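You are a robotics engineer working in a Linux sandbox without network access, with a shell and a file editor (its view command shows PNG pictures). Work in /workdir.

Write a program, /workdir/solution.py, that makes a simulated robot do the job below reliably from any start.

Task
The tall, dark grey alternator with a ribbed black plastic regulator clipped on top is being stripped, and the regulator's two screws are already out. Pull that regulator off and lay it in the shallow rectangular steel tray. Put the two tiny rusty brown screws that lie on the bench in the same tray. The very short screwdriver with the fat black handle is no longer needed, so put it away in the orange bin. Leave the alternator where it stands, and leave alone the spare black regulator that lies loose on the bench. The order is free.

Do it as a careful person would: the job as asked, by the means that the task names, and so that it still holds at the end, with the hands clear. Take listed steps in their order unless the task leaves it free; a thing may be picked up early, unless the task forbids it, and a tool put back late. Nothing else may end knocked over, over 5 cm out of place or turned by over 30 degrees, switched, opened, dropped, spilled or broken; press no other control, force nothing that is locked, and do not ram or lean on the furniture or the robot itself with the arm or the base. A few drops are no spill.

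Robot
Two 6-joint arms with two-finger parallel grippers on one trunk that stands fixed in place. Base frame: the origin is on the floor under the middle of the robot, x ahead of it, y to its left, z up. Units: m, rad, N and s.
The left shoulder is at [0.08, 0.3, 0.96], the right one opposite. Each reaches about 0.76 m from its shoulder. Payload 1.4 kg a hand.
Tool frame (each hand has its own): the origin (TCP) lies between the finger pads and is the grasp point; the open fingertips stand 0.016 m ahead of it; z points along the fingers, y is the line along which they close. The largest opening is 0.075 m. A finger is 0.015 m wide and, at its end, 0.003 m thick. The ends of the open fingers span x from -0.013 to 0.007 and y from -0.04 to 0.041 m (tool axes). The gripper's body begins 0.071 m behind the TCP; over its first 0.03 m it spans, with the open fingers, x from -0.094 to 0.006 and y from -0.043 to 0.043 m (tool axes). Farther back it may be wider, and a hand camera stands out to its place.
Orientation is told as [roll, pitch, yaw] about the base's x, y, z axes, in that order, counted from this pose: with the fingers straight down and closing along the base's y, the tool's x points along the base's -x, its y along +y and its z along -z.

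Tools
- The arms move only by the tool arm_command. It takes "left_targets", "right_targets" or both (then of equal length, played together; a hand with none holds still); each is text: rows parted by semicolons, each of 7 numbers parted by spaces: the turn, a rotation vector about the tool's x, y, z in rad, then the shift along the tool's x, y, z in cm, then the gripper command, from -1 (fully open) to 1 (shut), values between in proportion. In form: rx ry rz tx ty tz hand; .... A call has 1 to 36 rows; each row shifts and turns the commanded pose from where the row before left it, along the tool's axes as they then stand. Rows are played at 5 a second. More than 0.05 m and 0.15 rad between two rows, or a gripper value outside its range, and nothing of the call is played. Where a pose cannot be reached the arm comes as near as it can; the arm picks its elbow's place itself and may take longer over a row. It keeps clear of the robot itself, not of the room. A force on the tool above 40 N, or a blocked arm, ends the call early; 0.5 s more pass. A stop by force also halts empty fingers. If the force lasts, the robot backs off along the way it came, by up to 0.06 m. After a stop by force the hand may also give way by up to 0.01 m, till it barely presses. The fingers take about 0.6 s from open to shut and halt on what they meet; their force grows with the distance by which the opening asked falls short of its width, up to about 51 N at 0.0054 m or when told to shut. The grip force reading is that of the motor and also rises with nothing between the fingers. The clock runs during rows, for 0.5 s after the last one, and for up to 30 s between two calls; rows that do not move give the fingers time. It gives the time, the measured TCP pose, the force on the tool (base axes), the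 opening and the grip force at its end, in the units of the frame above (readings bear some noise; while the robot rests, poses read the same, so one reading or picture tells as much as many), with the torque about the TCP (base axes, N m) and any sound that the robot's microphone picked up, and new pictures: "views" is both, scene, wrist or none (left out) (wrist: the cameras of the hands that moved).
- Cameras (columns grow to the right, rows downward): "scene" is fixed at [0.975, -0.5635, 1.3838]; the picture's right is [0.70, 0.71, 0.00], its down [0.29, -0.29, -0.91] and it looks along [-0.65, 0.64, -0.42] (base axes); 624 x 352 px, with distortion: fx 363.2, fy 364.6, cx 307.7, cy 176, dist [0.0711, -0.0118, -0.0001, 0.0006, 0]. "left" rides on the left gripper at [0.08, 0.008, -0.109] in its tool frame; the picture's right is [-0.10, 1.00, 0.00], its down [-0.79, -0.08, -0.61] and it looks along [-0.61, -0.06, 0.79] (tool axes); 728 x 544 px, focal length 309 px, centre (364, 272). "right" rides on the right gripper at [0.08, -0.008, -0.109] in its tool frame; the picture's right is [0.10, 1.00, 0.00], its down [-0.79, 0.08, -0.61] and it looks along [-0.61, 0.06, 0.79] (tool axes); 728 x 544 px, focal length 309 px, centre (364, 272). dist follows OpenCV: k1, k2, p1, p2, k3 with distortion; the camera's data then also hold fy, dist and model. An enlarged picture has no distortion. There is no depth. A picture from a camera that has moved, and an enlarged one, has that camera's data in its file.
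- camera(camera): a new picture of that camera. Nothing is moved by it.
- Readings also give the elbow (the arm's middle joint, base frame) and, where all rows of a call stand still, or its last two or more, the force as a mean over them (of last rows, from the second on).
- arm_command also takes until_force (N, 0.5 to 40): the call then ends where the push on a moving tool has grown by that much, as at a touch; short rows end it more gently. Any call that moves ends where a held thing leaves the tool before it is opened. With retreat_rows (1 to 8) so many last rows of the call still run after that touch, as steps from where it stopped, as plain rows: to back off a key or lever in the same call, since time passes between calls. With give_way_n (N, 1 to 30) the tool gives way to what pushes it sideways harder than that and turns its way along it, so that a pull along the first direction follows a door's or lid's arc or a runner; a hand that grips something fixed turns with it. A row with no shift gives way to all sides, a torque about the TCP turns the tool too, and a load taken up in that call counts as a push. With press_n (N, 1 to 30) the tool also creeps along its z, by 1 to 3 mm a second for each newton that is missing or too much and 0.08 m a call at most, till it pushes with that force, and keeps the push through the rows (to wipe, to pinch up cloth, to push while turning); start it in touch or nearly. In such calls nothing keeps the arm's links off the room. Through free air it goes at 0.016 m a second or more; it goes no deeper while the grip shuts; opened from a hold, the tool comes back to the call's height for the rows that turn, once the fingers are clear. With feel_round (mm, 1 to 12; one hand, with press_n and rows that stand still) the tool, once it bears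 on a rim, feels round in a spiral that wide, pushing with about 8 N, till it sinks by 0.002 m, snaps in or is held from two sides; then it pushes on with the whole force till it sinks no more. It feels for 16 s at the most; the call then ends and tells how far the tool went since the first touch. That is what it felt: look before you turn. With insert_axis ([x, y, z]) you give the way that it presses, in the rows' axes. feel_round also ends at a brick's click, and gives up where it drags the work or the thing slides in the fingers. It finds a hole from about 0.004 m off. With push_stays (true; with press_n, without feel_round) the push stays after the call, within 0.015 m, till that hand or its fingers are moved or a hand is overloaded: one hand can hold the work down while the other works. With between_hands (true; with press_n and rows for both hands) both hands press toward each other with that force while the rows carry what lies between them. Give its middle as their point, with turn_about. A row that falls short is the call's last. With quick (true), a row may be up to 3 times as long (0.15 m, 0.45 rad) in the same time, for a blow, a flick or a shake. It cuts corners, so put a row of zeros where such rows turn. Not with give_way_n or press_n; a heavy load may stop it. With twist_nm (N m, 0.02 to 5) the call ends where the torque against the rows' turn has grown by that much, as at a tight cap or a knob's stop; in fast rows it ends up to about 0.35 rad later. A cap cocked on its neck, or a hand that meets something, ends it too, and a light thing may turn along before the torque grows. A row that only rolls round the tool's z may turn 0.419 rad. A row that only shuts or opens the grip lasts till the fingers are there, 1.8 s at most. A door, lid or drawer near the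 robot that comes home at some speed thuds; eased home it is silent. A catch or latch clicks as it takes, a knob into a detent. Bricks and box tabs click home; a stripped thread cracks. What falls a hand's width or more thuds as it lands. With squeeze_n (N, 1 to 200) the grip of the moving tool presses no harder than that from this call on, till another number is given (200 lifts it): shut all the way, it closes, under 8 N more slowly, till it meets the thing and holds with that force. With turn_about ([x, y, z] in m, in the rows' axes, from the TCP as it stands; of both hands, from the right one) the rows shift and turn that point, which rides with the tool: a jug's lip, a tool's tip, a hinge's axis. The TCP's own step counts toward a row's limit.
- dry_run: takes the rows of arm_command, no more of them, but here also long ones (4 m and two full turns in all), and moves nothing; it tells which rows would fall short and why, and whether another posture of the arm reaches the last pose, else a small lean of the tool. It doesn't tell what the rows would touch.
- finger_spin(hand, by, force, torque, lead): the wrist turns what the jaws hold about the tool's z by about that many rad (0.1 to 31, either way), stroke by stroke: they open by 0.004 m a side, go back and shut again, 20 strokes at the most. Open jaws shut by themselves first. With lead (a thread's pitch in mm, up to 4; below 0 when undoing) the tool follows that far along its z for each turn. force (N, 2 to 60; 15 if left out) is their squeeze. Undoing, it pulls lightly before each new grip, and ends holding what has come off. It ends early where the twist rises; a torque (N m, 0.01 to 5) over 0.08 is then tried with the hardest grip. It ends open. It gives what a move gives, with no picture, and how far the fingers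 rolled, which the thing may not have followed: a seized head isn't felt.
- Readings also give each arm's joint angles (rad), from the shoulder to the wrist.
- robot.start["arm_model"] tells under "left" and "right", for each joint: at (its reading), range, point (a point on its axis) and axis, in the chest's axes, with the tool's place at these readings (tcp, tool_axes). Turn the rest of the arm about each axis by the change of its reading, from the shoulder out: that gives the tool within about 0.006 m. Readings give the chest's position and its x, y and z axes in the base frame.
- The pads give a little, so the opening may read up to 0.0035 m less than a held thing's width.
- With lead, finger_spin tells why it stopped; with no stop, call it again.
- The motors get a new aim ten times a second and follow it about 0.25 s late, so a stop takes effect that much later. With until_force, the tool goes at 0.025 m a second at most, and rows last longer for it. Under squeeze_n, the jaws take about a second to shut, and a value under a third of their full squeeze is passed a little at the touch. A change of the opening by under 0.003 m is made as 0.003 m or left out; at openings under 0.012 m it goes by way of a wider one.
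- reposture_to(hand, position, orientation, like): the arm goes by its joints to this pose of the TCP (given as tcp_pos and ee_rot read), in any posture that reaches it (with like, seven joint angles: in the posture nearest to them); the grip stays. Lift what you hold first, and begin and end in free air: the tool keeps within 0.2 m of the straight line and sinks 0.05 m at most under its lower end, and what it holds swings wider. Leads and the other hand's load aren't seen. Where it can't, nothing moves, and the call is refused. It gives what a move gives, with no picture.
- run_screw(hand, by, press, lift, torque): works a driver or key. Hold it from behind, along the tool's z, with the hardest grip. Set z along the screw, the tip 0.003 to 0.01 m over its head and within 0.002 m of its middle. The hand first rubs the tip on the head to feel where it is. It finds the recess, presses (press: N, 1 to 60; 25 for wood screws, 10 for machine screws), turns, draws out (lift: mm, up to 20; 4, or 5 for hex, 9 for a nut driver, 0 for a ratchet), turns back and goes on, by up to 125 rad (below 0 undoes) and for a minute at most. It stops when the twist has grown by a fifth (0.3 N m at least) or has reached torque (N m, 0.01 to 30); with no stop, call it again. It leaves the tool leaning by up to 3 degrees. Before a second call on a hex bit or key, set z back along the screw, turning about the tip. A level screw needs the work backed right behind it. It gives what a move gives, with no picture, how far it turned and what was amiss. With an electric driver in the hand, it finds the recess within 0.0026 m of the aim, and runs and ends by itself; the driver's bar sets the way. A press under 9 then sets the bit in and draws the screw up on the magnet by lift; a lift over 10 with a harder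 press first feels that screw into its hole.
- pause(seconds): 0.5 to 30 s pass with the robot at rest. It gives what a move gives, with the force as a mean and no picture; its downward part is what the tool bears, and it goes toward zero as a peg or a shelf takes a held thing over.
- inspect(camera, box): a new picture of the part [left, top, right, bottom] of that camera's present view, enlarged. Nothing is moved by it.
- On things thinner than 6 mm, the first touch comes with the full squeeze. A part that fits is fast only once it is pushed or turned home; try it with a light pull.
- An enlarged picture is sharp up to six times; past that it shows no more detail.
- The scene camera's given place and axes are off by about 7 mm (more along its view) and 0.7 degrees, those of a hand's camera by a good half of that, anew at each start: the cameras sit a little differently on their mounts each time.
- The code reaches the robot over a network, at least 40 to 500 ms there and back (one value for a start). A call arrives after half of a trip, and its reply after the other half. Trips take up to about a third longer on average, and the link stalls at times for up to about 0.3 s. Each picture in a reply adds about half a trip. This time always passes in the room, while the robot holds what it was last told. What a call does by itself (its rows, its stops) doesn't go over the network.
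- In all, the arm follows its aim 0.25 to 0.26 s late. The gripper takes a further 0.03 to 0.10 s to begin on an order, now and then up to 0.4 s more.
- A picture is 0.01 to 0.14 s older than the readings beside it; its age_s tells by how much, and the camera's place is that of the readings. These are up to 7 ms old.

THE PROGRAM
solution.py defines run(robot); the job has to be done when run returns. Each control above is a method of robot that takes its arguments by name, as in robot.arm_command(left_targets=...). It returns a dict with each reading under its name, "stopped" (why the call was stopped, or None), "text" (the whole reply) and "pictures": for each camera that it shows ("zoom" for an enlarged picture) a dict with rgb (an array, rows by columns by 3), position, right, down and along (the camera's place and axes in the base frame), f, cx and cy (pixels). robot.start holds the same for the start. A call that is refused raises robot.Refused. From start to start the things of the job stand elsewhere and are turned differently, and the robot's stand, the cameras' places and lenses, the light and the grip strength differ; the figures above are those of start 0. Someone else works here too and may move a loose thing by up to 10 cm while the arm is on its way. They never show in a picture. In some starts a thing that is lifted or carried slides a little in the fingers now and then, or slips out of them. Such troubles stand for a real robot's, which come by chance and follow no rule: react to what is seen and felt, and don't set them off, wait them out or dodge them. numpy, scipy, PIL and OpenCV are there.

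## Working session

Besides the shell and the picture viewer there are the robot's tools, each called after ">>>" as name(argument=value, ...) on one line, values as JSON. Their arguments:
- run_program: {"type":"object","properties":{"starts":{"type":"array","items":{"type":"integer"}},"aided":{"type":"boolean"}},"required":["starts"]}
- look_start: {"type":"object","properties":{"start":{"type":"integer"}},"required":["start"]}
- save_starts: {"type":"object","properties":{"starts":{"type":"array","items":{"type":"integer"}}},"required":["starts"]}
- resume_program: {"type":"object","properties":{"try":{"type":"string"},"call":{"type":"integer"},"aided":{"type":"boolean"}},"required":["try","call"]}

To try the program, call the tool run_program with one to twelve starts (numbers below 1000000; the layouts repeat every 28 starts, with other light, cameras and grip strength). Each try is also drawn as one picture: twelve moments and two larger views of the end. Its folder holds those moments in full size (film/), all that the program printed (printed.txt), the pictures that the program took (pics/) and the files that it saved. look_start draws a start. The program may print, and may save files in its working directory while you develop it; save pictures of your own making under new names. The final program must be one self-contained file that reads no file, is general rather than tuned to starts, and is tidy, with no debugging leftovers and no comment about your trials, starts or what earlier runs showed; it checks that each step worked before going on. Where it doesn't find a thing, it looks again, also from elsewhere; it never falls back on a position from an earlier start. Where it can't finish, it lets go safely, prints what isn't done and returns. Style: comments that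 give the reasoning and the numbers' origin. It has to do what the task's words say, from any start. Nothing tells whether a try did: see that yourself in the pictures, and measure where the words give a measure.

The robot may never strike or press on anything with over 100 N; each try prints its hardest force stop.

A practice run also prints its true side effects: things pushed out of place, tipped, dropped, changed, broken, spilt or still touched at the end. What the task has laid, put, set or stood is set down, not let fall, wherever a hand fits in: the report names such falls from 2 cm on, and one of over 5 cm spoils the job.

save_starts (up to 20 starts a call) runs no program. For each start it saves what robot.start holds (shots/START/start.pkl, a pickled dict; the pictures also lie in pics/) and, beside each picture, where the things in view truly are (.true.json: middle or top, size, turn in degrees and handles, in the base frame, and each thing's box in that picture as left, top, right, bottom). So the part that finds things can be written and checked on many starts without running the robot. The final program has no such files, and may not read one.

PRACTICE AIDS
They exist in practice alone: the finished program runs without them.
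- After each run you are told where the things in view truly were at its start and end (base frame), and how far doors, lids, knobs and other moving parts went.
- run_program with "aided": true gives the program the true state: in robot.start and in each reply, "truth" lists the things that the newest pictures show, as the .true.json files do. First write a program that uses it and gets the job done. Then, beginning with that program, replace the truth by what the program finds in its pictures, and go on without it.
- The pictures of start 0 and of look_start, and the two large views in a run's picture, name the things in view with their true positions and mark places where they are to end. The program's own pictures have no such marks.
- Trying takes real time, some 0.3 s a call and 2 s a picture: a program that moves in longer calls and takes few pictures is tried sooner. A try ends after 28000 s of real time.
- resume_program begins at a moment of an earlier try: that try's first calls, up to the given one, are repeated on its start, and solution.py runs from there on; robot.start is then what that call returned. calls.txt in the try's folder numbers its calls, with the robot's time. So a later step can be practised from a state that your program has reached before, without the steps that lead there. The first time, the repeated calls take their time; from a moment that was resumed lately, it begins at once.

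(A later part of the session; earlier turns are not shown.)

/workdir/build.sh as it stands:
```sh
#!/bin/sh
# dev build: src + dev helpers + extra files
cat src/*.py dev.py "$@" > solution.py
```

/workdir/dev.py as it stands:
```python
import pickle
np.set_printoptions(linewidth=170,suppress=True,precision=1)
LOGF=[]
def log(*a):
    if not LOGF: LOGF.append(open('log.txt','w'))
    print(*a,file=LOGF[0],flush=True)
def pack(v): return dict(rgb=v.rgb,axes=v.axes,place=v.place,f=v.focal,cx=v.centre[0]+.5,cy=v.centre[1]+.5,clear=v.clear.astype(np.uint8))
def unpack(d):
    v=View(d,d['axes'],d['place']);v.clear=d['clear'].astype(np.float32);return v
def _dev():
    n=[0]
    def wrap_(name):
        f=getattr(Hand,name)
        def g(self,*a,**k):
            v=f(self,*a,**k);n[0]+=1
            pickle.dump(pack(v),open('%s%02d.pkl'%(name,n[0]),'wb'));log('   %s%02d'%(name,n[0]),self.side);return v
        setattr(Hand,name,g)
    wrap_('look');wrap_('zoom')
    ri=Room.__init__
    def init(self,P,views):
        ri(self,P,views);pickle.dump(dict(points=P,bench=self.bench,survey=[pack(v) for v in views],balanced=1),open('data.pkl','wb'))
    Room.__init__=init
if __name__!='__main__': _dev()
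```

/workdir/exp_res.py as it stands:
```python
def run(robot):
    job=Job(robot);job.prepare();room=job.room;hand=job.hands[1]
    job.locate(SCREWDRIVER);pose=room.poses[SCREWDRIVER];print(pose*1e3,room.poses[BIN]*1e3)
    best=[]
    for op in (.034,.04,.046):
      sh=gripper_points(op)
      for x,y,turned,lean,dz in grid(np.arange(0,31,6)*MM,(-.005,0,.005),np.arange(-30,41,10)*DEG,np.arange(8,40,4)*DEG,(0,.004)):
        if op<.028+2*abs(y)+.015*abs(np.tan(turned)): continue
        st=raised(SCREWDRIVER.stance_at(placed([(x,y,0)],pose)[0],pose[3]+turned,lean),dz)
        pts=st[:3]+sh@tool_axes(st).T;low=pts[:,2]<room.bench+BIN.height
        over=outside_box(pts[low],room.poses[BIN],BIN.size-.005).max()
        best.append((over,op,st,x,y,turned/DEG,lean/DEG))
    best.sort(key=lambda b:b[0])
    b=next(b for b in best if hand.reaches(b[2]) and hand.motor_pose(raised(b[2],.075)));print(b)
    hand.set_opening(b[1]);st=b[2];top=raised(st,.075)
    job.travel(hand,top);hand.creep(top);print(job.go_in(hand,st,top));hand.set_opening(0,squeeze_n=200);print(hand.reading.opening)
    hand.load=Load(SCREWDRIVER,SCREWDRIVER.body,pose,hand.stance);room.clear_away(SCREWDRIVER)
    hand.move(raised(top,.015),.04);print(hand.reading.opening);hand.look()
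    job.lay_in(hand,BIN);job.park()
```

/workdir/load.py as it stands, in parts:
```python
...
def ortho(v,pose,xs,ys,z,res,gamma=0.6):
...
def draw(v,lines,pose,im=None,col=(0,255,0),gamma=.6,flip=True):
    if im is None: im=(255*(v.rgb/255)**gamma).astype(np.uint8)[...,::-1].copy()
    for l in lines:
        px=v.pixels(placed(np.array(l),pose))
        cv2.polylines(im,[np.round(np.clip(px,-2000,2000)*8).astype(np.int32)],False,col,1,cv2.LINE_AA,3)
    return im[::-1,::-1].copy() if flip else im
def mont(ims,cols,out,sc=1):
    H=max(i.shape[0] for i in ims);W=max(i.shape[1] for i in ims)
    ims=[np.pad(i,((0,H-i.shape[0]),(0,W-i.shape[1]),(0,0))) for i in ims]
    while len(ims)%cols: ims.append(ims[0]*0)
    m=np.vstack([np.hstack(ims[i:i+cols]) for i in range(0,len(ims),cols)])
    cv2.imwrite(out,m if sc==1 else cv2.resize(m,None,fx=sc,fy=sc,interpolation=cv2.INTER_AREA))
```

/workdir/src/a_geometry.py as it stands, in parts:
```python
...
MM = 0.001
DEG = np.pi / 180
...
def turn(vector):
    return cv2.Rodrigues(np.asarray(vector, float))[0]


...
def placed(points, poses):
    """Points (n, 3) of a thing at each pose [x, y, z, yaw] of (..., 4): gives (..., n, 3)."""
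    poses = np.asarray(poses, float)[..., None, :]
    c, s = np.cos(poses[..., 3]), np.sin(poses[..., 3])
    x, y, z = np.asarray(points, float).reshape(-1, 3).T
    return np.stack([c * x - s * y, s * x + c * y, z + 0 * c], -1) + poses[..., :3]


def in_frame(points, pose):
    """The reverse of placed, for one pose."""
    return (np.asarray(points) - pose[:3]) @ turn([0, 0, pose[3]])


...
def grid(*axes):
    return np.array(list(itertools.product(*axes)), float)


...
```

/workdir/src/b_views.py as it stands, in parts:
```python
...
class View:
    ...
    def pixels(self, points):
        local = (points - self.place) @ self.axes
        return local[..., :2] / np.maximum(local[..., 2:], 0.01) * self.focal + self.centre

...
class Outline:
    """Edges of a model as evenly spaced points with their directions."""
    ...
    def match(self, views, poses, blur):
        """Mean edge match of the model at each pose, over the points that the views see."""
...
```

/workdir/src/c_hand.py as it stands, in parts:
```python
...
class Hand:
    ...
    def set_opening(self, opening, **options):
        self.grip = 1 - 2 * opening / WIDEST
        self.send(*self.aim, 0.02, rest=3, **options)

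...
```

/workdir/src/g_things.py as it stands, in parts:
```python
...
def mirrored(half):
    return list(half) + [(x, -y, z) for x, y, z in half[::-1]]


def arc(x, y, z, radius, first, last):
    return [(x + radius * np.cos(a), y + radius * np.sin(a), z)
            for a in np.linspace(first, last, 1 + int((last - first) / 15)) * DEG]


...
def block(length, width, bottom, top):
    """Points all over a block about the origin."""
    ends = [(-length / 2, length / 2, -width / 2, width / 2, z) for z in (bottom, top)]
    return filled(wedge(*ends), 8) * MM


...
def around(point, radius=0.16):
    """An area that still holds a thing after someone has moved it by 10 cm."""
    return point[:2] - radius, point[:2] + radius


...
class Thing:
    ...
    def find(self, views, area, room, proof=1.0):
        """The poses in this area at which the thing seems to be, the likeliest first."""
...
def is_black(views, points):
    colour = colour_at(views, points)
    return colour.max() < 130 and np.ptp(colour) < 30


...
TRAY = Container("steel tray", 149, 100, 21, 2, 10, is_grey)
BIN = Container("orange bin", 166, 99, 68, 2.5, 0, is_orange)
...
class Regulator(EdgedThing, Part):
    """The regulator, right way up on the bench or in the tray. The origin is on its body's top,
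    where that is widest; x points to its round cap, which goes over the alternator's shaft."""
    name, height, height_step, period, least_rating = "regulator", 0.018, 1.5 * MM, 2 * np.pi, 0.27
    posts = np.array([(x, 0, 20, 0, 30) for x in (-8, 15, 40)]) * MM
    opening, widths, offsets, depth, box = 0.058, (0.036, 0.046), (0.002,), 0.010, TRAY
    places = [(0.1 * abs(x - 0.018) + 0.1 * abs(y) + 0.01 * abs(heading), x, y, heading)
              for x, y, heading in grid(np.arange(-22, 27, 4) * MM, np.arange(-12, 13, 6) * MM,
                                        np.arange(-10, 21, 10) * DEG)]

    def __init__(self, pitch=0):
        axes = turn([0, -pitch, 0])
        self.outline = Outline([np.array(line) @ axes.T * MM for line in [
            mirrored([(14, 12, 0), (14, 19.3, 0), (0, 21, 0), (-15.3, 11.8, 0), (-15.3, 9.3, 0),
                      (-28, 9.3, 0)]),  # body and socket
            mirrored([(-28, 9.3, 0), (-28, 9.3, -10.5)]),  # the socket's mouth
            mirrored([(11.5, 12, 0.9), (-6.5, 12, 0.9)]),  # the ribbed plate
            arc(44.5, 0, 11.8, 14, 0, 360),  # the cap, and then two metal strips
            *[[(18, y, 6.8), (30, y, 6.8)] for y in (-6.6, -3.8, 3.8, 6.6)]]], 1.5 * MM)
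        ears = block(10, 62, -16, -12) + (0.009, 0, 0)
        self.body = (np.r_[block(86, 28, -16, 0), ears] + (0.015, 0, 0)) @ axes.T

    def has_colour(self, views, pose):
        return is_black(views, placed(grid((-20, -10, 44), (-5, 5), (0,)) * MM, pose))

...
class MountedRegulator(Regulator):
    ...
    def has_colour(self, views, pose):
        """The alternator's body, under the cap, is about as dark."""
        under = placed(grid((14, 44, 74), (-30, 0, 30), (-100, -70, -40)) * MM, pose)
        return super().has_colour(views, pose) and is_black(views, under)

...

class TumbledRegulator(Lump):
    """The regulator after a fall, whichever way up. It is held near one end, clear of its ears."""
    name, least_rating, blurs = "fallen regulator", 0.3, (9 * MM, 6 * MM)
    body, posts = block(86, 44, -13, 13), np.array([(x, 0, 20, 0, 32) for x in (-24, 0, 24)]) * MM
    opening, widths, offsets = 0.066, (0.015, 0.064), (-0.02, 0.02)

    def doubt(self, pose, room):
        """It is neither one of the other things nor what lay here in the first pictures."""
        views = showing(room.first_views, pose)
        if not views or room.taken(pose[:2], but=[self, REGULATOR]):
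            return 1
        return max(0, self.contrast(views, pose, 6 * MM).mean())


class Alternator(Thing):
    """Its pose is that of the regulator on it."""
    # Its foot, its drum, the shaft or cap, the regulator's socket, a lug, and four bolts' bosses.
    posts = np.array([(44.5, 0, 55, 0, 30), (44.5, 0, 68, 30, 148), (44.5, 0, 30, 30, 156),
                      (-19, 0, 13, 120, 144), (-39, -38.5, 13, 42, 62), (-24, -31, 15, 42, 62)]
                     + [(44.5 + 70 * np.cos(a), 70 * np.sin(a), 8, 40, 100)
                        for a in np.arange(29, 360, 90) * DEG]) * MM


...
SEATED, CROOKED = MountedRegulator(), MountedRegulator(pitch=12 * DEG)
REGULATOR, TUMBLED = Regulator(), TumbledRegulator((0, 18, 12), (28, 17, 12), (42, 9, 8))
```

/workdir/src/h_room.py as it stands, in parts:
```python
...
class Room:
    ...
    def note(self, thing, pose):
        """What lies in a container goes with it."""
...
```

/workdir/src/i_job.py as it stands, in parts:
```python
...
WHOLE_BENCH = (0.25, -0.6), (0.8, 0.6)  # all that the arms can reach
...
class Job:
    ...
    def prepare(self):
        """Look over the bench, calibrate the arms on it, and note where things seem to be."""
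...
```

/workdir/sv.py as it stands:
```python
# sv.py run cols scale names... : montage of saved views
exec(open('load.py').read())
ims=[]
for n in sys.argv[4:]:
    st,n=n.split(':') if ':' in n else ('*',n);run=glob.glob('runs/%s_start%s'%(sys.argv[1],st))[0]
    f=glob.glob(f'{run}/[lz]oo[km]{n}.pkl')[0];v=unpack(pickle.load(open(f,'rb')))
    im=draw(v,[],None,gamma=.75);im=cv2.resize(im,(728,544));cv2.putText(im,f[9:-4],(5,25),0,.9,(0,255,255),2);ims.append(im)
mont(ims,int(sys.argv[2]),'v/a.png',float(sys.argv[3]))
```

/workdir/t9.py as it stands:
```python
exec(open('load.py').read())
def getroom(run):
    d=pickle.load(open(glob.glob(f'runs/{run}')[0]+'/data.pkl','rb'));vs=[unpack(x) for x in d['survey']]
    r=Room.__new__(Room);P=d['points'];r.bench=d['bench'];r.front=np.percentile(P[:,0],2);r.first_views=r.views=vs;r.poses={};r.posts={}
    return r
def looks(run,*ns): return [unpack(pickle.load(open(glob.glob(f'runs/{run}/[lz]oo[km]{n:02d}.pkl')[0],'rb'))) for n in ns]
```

```bash
cd /workdir && python3 - <<'E'
s=open('exp_res.py').read()
s=s.replace("    job=Job(robot);job.prepare()","""    if 'arm_model' not in robot.start: robot.start['arm_model']=pickle.load(open('/workdir/shots/7/start.pkl','rb'))['arm_model']
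    job=Job(robot)
    for h in job.hands: h.set_opening(.075)
    job.prepare()""")
open('exp_res.py','w').write(s)
E
./build.sh exp_res.py
```

```text
(no output)
```

>>> resume_program(try="016_start7", call=182)

```text
start 7: the program ran to its end; ended at 505 s after 51 calls; force stops 0; side effects: stubby screwdriver was let fall 5 cm into its place; picture: runs/018_start7/film.png
truly, at the start (base frame, m): worn regulator middle [0.598, 0.086, 1.022], turned -78.0 degrees; steel parts tray top [0.61, -0.075, 0.883], turned 0.0 degrees; regulator screw middle [0.502, -0.087, 0.886], turned 152.0 degrees; steel parts tray middle [0.61, -0.075, 0.891], turned 0.0 degrees; regulator screw middle [0.502, -0.119, 0.886], turned -132.0 degrees; stubby screwdriver middle [0.645, 0.287, 0.896], turned -90.0 degrees; orange parts bin middle [0.59, -0.2, 0.915], turned 0.0 degrees; red test lead middle [0.501, 0.235, 0.831]; black test lead middle [0.501, 0.204, 0.806]; cross-peen hammer middle [0.56, -0.485, 0.894], turned -102.0 degrees; cross bit middle [0.563, 0.46, 0.89], turned -103.0 degrees; black test probe middle [0.569, 0.139, 0.885], turned -26.0 degrees; red tool tin middle [0.571, 0.463, 0.892], turned -19.0 degrees; cross bit middle [0.563, 0.474, 0.89], turned -105.0 degrees; flat bit middle [0.601, 0.457, 0.89], turned -117.0 degrees; multimeter dial middle [0.653, 0.362, 0.915], turned to 0.0 degrees (shut -100.0, open 100.0)
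truly, at the end (base frame, m): worn regulator middle [0.598, 0.086, 1.022], turned -78.0 degrees; steel parts tray top [0.639, -0.086, 0.883], turned 1.0 degrees; regulator screw middle [0.586, -0.063, 0.89], turned 146.0 degrees; steel parts tray middle [0.639, -0.086, 0.891], turned 1.0 degrees; stubby screwdriver middle [0.582, -0.199, 0.897], turned 178.0 degrees; orange parts bin middle [0.588, -0.2, 0.915], turned 0.0 degrees; red test probe middle [0.534, 0.201, 0.885], turned -22.0 degrees; cross-peen hammer middle [0.56, -0.485, 0.894], turned -102.0 degrees; red test lead middle [0.501, 0.235, 0.831]; black test lead middle [0.501, 0.204, 0.806]; red tool tin middle [0.571, 0.463, 0.892], turned -19.0 degrees; cross bit middle [0.563, 0.474, 0.89], turned -105.0 degrees; black test probe middle [0.569, 0.139, 0.885], turned -26.0 degrees; multimeter dial middle [0.653, 0.362, 0.915], turned to 0.0 degrees (shut -100.0, open 100.0); dirty alternator middle [0.625, 0.092, 0.956], turned -78.0 degrees; digital multimeter middle [0.662, 0.363, 0.901], turned -86.0 degrees
truly, parts that move: multimeter dial turns from -100 (shut) to 100 (open) degrees: 0 at the start, 0 to 0 on the way, 0 at the end; small bench drawer slides from 0 (shut) to 320 (open) mm: 0 at the start, 0 to 0 on the way, 0 at the end; yellow hold button slides from 0 (shut) to 2 (open) mm: -0 at the start, -0 to -0 on the way, -0 at the end; wrench socket turns from 0 (shut) to 360 (open) degrees: 0 at the start, 0 to 0 on the way, 0 at the end; wrench direction switch slides from -3 (shut) to 3 (open) mm: -3 at the start, -3 to -3 on the way, -3 at the end; wrench trigger slides from 0 (shut) to 7 (open) mm: -0 at the start, -0 to -0 on the way, -0 at the end; red tin lid turns from 0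 (shut) to 180 (open) degrees: 180 at the start, 180 to 180 on the way, 180 at the end
[ 530.5 -202.   895.9 -674.2] [ 582.5 -197.   947.9    0. ]
(np.float64(-0.003021832007703548), 0.04, array([ 0.5, -0.2,  0.9, -0.2,  0.3]), np.float64(0.0), np.float64(0.0), np.float64(29.999999999999996), np.float64(16.0))
[ 0.  0. -0.]
0.0314
0.0314
```

```bash
cd /workdir && grep -v 'find' runs/018_start7/log.txt | tail -22 | cut -c1-140; python3 sv.py 018 3 0.6 03 04 05
```

```text
   step right [ 532.8 -202.3  966.9   -8.6   16. ] [-1.5  0.1 -0.9] 39.8 [-3.3 -0.5 -2.6]
   creep [ 1.5 -0.1  0.9] [1.2 0.7 1. ] [-3.3 -0.5 -2.6]
   creep [-1.4 -0.2 -4.1] [-0.2  0.6 -3.4] [-13.5  -1.7  -4.8]
   creep [1.  0.2 7.7] [0.5 0.2 5.3] [9.  2.4 2.9]
   creep [-0.7 -0.1 -1. ] [-0.   0.5 -0.8] [-11.4  -1.1  -5. ]
   creep [ 0.   0.1 -5.8] [-0.4  0.8  2. ] [6.9 1.6 1.2]
   creep [ 0.   0.1 -0.8] [-0.3  0.6  1.7] [4.6 0.3 1. ]
   look04 right
  stance right (array([ 565.4, -197. ,  901.8,    0. ,   25.8]), 'room 6.2')
   step right [ 565.4 -197.   991.8    0.    25.8] [ 1.7 -3.8 -4.2] 31.4 [10.8  2.6  3.6]
   look05 right
   step right [ 565.4 -197.   991.8    0.    25.8] [ 0.9 -4.  -5.6] 31.4 [7.8 1.1 4.7]
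   creep [ 0.5  4.3 -0.3] [-0.   3.2  7.6] [7.1 1.8 0.8]
   creep [ 0.8  2.4 -0.1] [0.8 4.8 7.7] [-1.1 -0.3 -1.1]
   creep [ 1.4 -0.2 -0.2] [2.  4.3 7.4] [-0.2 -0.4 -1.5]
   creep [ 1.  -0.3 -0.2] [3.1 4.1 7.1] [-4.1 -1.  -2.4]
   creep [-1.7 -0.9 -3.8] [1.4 3.2 2.9] [-4.6 -1.6 -1.8]
   creep [-2.1 -1.  -2.3] [-0.5  3.   1.2] [3.3 0.5 1.3]
   creep [ 0.7 -0.4  4.2] [0.2 2.5 6.5] [4.6 0.9 0.7]
   creep [ 1.5 -0.2  4.4] [1.4 3.1 8.7] [ 7.6  2.4 -1.2]
   step right [ 565.4 -197.   991.8    0.    25.8] [-0.3  0.1  3.8] 41.3 [-9.2 -1.7 -4. ]
   step right [ 343.6 -296.6 1071.4   -0.4   18.8] [ 3.9 -1.5 -0.1] 41.3 [3.3 1.2 3.4]
```

View /workdir/v/a.png

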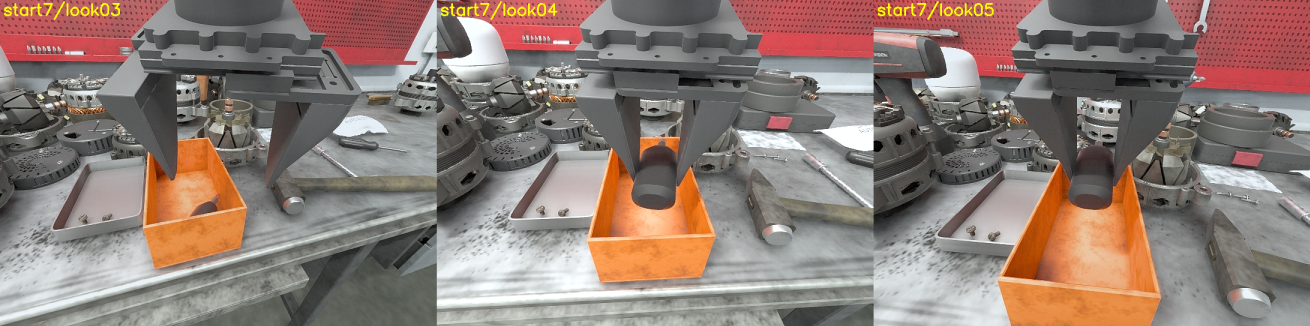

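```bash
cd /workdir && printf 'def run(robot):\n    robot.pause(seconds=5)\n' > solution.py
```

```text
(no output)
```

>>> resume_program(try="016_start7", call=182)

```text
start 7: the program ran to its end; ended at 385 s after 1 calls; force stops 0; side effects: stubby screwdriver was dropped, not set down; stubby screwdriver was let fall 8 cm into its place; picture: runs/019_start7/film.png
truly, at the start (base frame, m): worn regulator middle [0.598, 0.086, 1.022], turned -78.0 degrees; steel parts tray top [0.61, -0.075, 0.883], turned 0.0 degrees; regulator screw middle [0.502, -0.087, 0.886], turned 152.0 degrees; steel parts tray middle [0.61, -0.075, 0.891], turned 0.0 degrees; regulator screw middle [0.502, -0.119, 0.886], turned -132.0 degrees; stubby screwdriver middle [0.645, 0.287, 0.896], turned -90.0 degrees; orange parts bin middle [0.59, -0.2, 0.915], turned 0.0 degrees; red test lead middle [0.501, 0.235, 0.831]; black test lead middle [0.501, 0.204, 0.806]; cross-peen hammer middle [0.56, -0.485, 0.894], turned -102.0 degrees; cross bit middle [0.563, 0.46, 0.89], turned -103.0 degrees; black test probe middle [0.569, 0.139, 0.885], turned -26.0 degrees; red tool tin middle [0.571, 0.463, 0.892], turned -19.0 degrees; cross bit middle [0.563, 0.474, 0.89], turned -105.0 degrees; flat bit middle [0.601, 0.457, 0.89], turned -117.0 degrees; multimeter dial middle [0.653, 0.362, 0.915], turned to 0.0 degrees (shut -100.0, open 100.0)
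truly, at the end (base frame, m): worn regulator middle [0.598, 0.086, 1.022], turned -78.0 degrees; steel parts tray top [0.639, -0.086, 0.883], turned 1.0 degrees; regulator screw middle [0.586, -0.063, 0.89], turned 146.0 degrees; steel parts tray middle [0.639, -0.086, 0.891], turned 1.0 degrees; regulator screw middle [0.586, -0.091, 0.888], turned 106.0 degrees; stubby screwdriver middle [0.547, -0.214, 0.9], turned 49.0 degrees; orange parts bin middle [0.588, -0.2, 0.915], turned 0.0 degrees; rear housing middle [0.785, -0.128, 0.917], turned 98.0 degrees; rotor assembly middle [0.74, -0.3, 0.941], turned -108.0 degrees; cross-peen hammer middle [0.56, -0.485, 0.894], turned -102.0 degrees; dirty alternator middle [0.625, 0.092, 0.956], turned -78.0 degrees; small bench drawer middle [0.644, -0.175, 0.753], slid to 0.0 (shut 0.0, open 0.32); vented cover middle [0.739, 0.045, 0.891], turned -82.0 degrees; red test probe middle [0.534, 0.201, 0.885], turned -22.0 degrees; red test lead middle [0.501, 0.235, 0.831]; black test probe middle [0.569, 0.139, 0.885], turned -26.0 degrees
truly, parts that move: multimeter dial turns from -100 (shut) to 100 (open) degrees: 0 at the start, 0 to 0 on the way, 0 at the end; small bench drawer slides from 0 (shut) to 320 (open) mm: 0 at the start, 0 to 0 on the way, 0 at the end
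```

```bash
cd /workdir
grep -n -e 'look' -e 'find fallen' -e 'find regulator 3' -e TROU runs/017_start9/log.txt | sed -n '5,40p' | cut -c1-100 | grep -v look ; python3 sv.py 017 3 0.6 9:09 9:10 9:11 9:15 9:16 9:17
```

```text
40:TROUBLE the regulator slipped out of the fingers
63:  find regulator 3 0.25 [479 -58 894] 9 | 0.13 [377 -76 904] 101 | 0.09 [479  -6 902] 28
64:  find fallen regulator 3 0.24 [588 -30 897] -62 | 0.21 [600 -11 897] 51 | 0.20 [503 -33 897] -37
77:  find regulator 3 0.24 [478 -58 897] 7 | 0.11 [496 -37 904] -2 | 0.10 [474 -27 897] 18
78:  find fallen regulator 3 0.21 [503 -31 897] -42 | 0.19 [468   9 897] -53 | 0.17 [ 416 -145  897]
79:  find fallen regulator 14 0.12 [574 161 897] -47 | 0.06 [616 117 897] -80 | 0.05 [679 -96 897] -
91:  find regulator 3 0.22 [478 -60 898] 8 | 0.20 [480 -60 894] 7 | 0.17 [535 -63 908] -29
92:  find fallen regulator 3 0.26 [499 -64 897] 24 | 0.24 [590 -28 897] -70 | 0.23 [506 -37 897] -34
104:  find regulator 3 0.21 [481 -55 893] 5 | 0.13 [ 630 -145  895] -140 | 0.08 [ 572 -391  902] 80
105:  find fallen regulator 3 0.35 [ 621 -367  897] 82 | 0.20 [ 432 -209  897] -90 | 0.19 [ 561 -350
108:TROUBLE no hand gets at the fallen regulator
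130:  find regulator 3 0.26 [477 -59 898] 6 | 0.15 [480 -38 892] -18 | 0.11 [495 -37 904] -1
131:  find fallen regulator 3 0.25 [590 -31 897] 117 | 0.23 [574 -13 897] -8 | 0.18 [515 -25 897] 10
```

View /workdir/v/a.png

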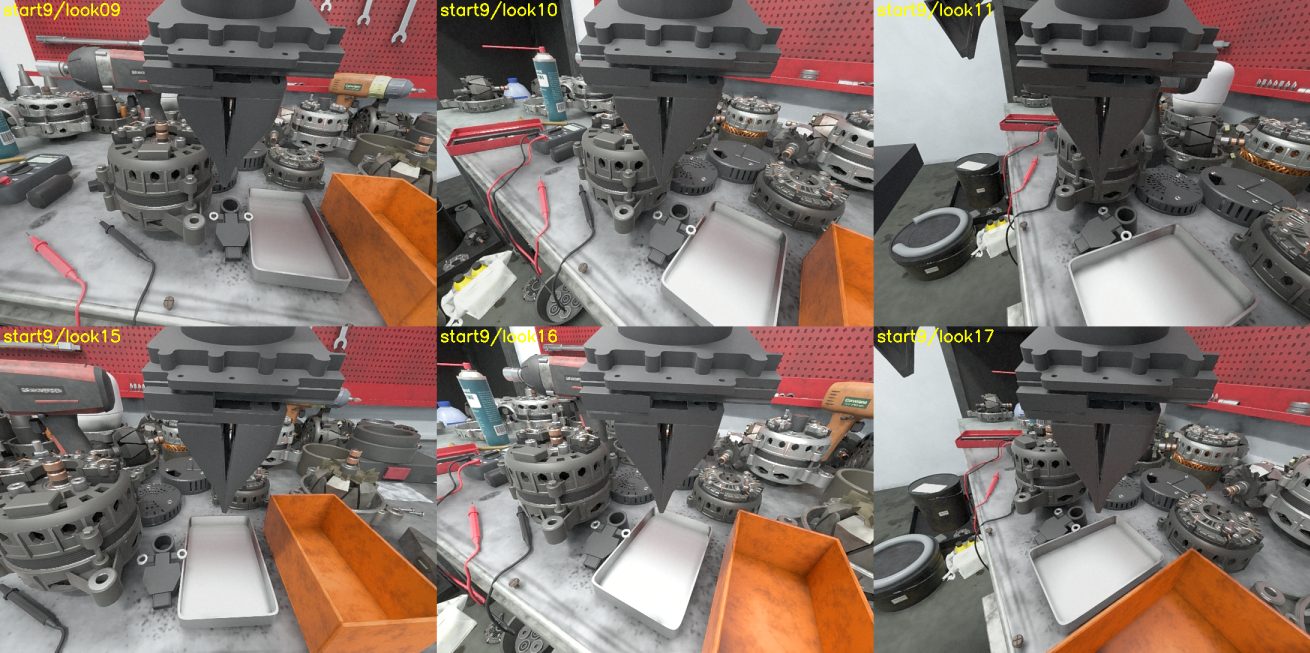

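```bash
cd /workdir && cat > t18.py <<'E'
exec(open('t9.py').read())
room=getroom('017_start9');vs=looks('017_start9',9,10,12,13,14,15,16,17)
p=np.r_[.479,-.058,room.bench,8*DEG]
ims=[ortho(v,p,(-45,75),(-45,45),z,.3,.5) for z in (20,) for v in vs]
mont(ims,4,'v/a.png')
for v in vs: print(in_frame(v.place,p)*1e3)
E
python3 t18.py
```

```text
[-162.6   31.1  199.9]
[-134.6  -49.4  214.8]
[-103.2 -138.9  195.4]
[-139.8  -63.3  208.7]
[-163.4   19.4  189.8]
[-132.2  -30.2  214.4]
[-131.5 -109.2  208.6]
[ -96.1 -180.6  214.5]
```

View /workdir/v/a.png

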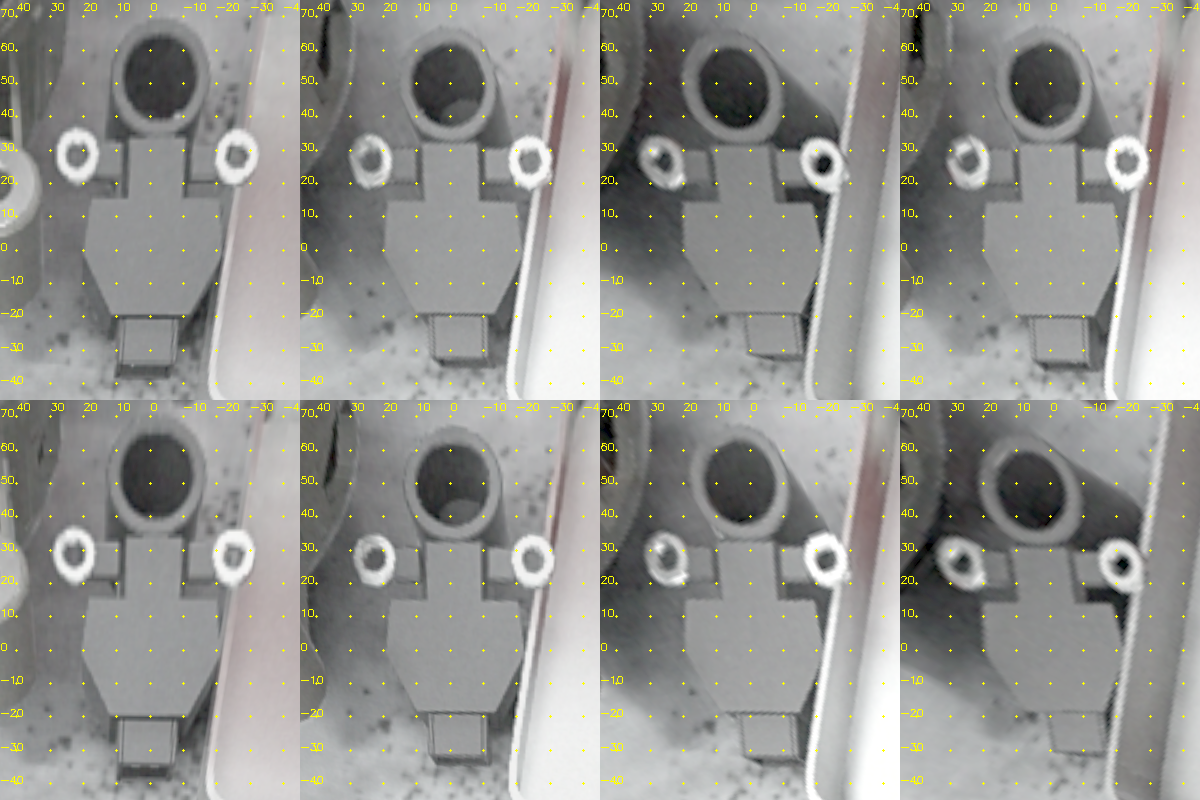

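```bash
cd /workdir && cat > t19.py <<'E'
exec(open('t9.py').read())
from scipy.optimize import minimize
room=getroom('017_start9');vs=looks('017_start9',9,10,12,13,14,15,16,17)
names='x y z yaw pitch roll bx by w fx fy ny nx cx cz ro ri ex ey ez eo ei sx sy sz'.split()
q=np.array([479,-58,room.bench*1e3+20,8,11,0,14,19,20.5,-19,12,8,31,45,0,14,11,24,23,0,6,3,-28,8.5,-4.])
def lines(q):
    x,y,z,yaw,pitch,roll,bx,by,w,fx,fy,ny,nx,cx,cz,ro,ri,ex,ey,ez,eo,ei,sx,sy,sz=q
    L=[mirrored([(nx,ny,0),(bx,ny,0),(bx,by,0),(0,w,0),(fx,fy,0)]),mirrored([(fx,sy,sz),(sx,sy,sz)]),arc(cx,0,cz,ro,0,360),arc(cx,0,cz,ri,0,360)]+[arc(ex,s*ey,ez,r,0,360) for s in(1,-1) for r in (eo,ei)]
    ax=turn([roll*DEG,0,0])@turn([0,-pitch*DEG,0])
    return [np.array(l)@ax.T*MM for l in L],np.r_[q[:3]*MM,yaw*DEG]
def sc(q,b):
    L,p=lines(q);return float(Outline(L,1.5*MM).match(vs,p,b))
for b,steps in ((2,(2,1)),(1,(1,.5,.25))):
  for st in steps:
    for it in range(3):
      for i in range(len(q)):
        for d in ([np.eye(len(q))[i]] + ([np.eye(len(q))[i]+.7*np.eye(len(q))[j]*-1 for j in {2:[0],14:[13],19:[17],24:[22]}.get(i,[])])):
            c=[q,q+st*d,q-st*d];q=c[int(np.argmax([sc(x,b) for x in c]))]
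  print(sc(q,b),{n:round(float(v),1) for n,v in zip(names,q)},room.bench)
L,p=lines(q)
ims=[]
for v in vs[:4]:
    im=draw(v,L,p,flip=False);u=v.pixels(p[:3]).astype(int);ims.append(cv2.resize(im[u[1]-70:u[1]+55,u[0]-60:u[0]+60][::-1,::-1],None,fx=2.5,fy=2.5))
mont(ims,4,'v/a.png')
E
python3 t19.py
```

```text
0.6259650773949357 {'x': 479.0, 'y': -60.0, 'z': 900.7, 'yaw': 8.0, 'pitch': 7.0, 'roll': 0.0, 'bx': 14.0, 'by': 21.0, 'w': 20.5, 'fx': -16.0, 'fy': 11.0, 'ny': 7.0, 'nx': 22.0, 'cx': 41.9, 'cz': 4.0, 'ro': 10.0, 'ri': 10.0, 'ex': 23.6, 'ey': 23.0, 'ez': 2.0, 'eo': 7.0, 'ei': 3.0, 'sx': -28.0, 'sy': 7.5, 'sz': -4.0} 0.8806820127022785
0.6814507793267065 {'x': 479.3, 'y': -59.0, 'z': 900.2, 'yaw': 8.0, 'pitch': 7.5, 'roll': 0.2, 'bx': 13.8, 'by': 18.8, 'w': 21.0, 'fx': -17.0, 'fy': 11.8, 'ny': 8.0, 'nx': 21.8, 'cx': 43.0, 'cz': 2.2, 'ro': 10.5, 'ri': 10.5, 'ex': 23.9, 'ey': 23.2, 'ez': 1.2, 'eo': 6.5, 'ei': 3.0, 'sx': -27.9, 'sy': 7.8, 'sz': -5.5} 0.8806820127022785
```

```bash
cd /workdir && python3 - <<'E'
p='src/g_things.py';s=open(p).read()
a=s.index("    def __init__(self, pitch=0):");b=s.index("    def has_colour(self, views, pose):\n        return is_black(views, placed(grid((-20")
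s=s[:a]+'''    edges = [mirrored([(14, 12, 0), (14, 19.3, 0), (0, 21, 0), (-15.3, 11.8, 0), (-15.3, 9.3, 0),
                       (-28, 9.3, 0)]),  # body and socket
             mirrored([(-28, 9.3, 0), (-28, 9.3, -10.5)]),  # the socket's mouth
             mirrored([(11.5, 12, 0.9), (-6.5, 12, 0.9)]),  # the ribbed plate
             arc(44.5, 0, 11.8, 14, 0, 360),  # the cap, and then two metal strips
             *[[(18, y, 6.8), (30, y, 6.8)] for y in (-6.6, -3.8, 3.8, 6.6)]]
    body = np.r_[block(86, 28, -16, 0) + (0.015, 0, 0), block(24, 24, 0, 12) + (0.044, 0, 0),
                 block(12, 60, -16, -12) + (0.024, 0, 0)]  # with its cap and its two ears

    def __init__(self, pitch=0):
        axes = turn([0, -pitch, 0])
        self.outline = Outline([np.array(line) @ axes.T * MM for line in self.edges], 1.5 * MM)
        self.body = self.body @ axes.T

'''+s[b:]
s=s.replace("np.arange(-10, 21, 10) * DEG)]\n\n    edges","np.arange(-10, 21, 10) * DEG)]\n    edges")
a=s.index("class TumbledRegulator");b=s.index("class Alternator")
s=s[:a]+'''class UpturnedRegulator(Regulator):
    """The regulator on its back, as it mostly lands after a fall; the origin is on its underside."""
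    name, height = "upturned regulator", 0.021
    edges = [mirrored([(30, 8, 0), (14, 8, 0), (14, 19, 0), (0, 21, 0), (-17, 11.8, 0)]),  # body
             mirrored([(-17, 8, -5.5), (-28, 8, -5.5)]),  # socket
             *[arc(43, 0, 2, radius, 0, 360) for radius in (10.5, 14)],  # the hollow cap
             *[arc(24, y, 1.2, radius, 0, 360) for y in (-23, 23) for radius in (3, 6.5)]]  # bushes
    body = (0, 0, -0.016) - Regulator.body * (-1, 1, 1)


'''+s[b:]
s=s.replace("REGULATOR, TUMBLED = Regulator(), TumbledRegulator((0, 18, 12), (28, 17, 12), (42, 9, 8))","REGULATOR, UPTURNED = Regulator(), UpturnedRegulator(pitch=7.5 * DEG)")
open(p,'w').write(s)
E
sed -i 's/TUMBLED/UPTURNED/g' src/*.py
cat > t20.py <<'E'
exec(open('t9.py').read())
ims=[]
for run,ns in [('017_start9',(9,10,11)),('017_start9',(15,16,17)),('017_start9',(18,19,20))]+[('015_start%d'%s,(9,10,11)) for s in (0,2,6,10,1,5)]:
    room=getroom(run);log=lambda *a:None
    for t in (TRAY,BIN,SEATED): room.note(t,t.find(room.views,WHOLE_BENCH,room,.7)[0])
    log=print;print(run,ns);vs=looks(run,*ns);c=room.poses[TRAY]+[-.03,.04,0,0];t0=time.time()
    REGULATOR.find(vs,around(c),room);f=UPTURNED.find(vs,around(c),room,.3);print('   %.1fs'%(time.time()-t0))
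    if f and run[2]=='5' and run[-2:] not in('t1','t5'):
        for v in vs:
            im=draw(v,[],None,flip=False);u=v.pixels(f[0][:3]).astype(int);im=np.pad(im,((99,99),(99,99),(0,0)));im=cv2.resize(im[u[1]+99-70:u[1]+99+60,u[0]+99-70:u[0]+99+70],None,fx=2,fy=2)
            for q in v.pixels(placed(UPTURNED.outline.points,f[0])): cv2.circle(im,((q-u+70+.5)*2).astype(int),0,(0,255,0))
            ims.append(im[::-1,::-1])
mont(ims,6,'v/a.png',.8)
E
python3 t20.py
```

```text
017_start9 (9, 10, 11)
  find regulator 3 0.25 [480 -58 894] 9 | 0.15 [480 -38 893] -18 | 0.13 [377 -76 904] 101
  find upturned regulator 3 0.64 [479 -59 901] 8 | 0.27 [525 -13 901] -98 | 0.22 [539 -16 903] -117
   5.6s
017_start9 (15, 16, 17)
  find regulator 3 0.19 [475 -62 898] 9 | 0.17 [535 -63 908] -29 | 0.14 [488 -17 901] -54
  find upturned regulator 3 0.62 [479 -60 901] 8 | 0.28 [523 -12 902] -94 | 0.23 [543 -18 901] -120
   5.5s
017_start9 (18, 19, 20)
  find regulator 3 0.17 [475 -62 898] 15
  find upturned regulator 3 0.54 [480 -60 901] 8 | 0.25 [525 -14 902] -96 | 0.22 [505 -14 901] -67
   5.3s
015_start0 (9, 10, 11)
  find regulator 3 0.35 [488 -23 891] -177 | 0.08 [556  -2 896] 8
  find upturned regulator 3 0.14 [487 -26 893] 177 | 0.09 [642 -28 888] -24
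   5.7s
015_start2 (9, 10, 11)
  find regulator 3 0.09 [377 -36 907] -84 | 0.08 [556 -68 900] 16 | 0.07 [459  52 900] -105
  find upturned regulator 3 0.09 [373 -90 904] 96
   5.0sTraceback (most recent call last):
  File "/workdir/t20.py", line 10, in <module>
    im=draw(v,[],None,flip=False);u=v.pixels(f[0][:3]).astype(int);im=np.pad(im,((99,99),(99,99),(0,0)));im=cv2.resize(im[u[1]+99-70:u[1]+99+60,u[0]+99-70:u[0]+99+70],None,fx=2,fy=2)
                                                                                                            ~~~~~~~~~~^^^^^^^^^^^^^^^^^^^^^^^^^^^^^^^^^^^^^^^^^^^^^^^^^^^^^^^^^^^^^^^^
cv2.error: OpenCV(4.12.0) /io/opencv/modules/imgproc/src/resize.cpp:4208: error: (-215:Assertion failed) !ssize.empty() in function 'resize'
```

View /workdir/v/a.png

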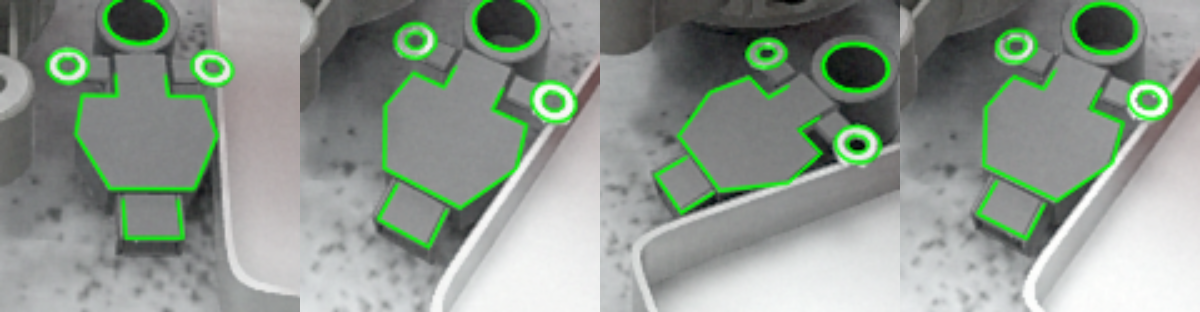

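```bash
cd /workdir && python3 - <<'E'
s=open('t20.py').read()
s=s.replace("[('017_start9',(9,10,11)),('017_start9',(15,16,17)),('017_start9',(18,19,20))]+","").replace("(0,2,6,10,1,5)","(2,6,10,1,5)")
a=s.index("    if f and run")
s=s[:a]+'''    if run[-2:] not in('t1','t5'):
        for v in vs:
            im=draw(v,[],None,flip=False)
            for q in v.pixels(placed(UPTURNED.outline.points,f[0])) if f else []: cv2.circle(im,(q+.5).astype(int),0,(0,255,0))
            ims.append(im[::-1,::-1][220:500,160:570])
mont(ims,3,'v/a.png',1)
'''
open('t20.py','w').write(s)
E
python3 t20.py
```

```text
015_start2 (9, 10, 11)
  find regulator 3 0.09 [377 -36 907] -84 | 0.08 [556 -68 900] 16 | 0.07 [459  52 900] -105
  find upturned regulator 3 0.09 [373 -90 904] 96
   5.2s
015_start6 (9, 10, 11)
  find regulator 3 0.10 [633 -17 887] -178 | 0.07 [563  55 891] -113
  find upturned regulator 3 
   4.4s
015_start10 (9, 10, 11)
  find regulator 3 0.18 [ 450 -118  896] 47 | 0.15 [489 -41 898] -104 | 0.12 [505 -47 897] -126
  find upturned regulator 3 0.28 [490 -45 904] -105 | 0.23 [435 -83 905] -5 | 0.22 [ 442 -103  900] 25
   5.5s
015_start1 (9, 10, 11)
  find regulator 3 0.07 [509  51 897] -111 | 0.06 [580 -21 889] -180
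  find upturned regulator 3 0.09 [632 -31 890] -27
   5.9s
015_start5 (9, 10, 11)
  find regulator 3 0.07 [503  46 902] -116
  find upturned regulator 3 0.10 [631 -26 893] -29
   5.4s
```

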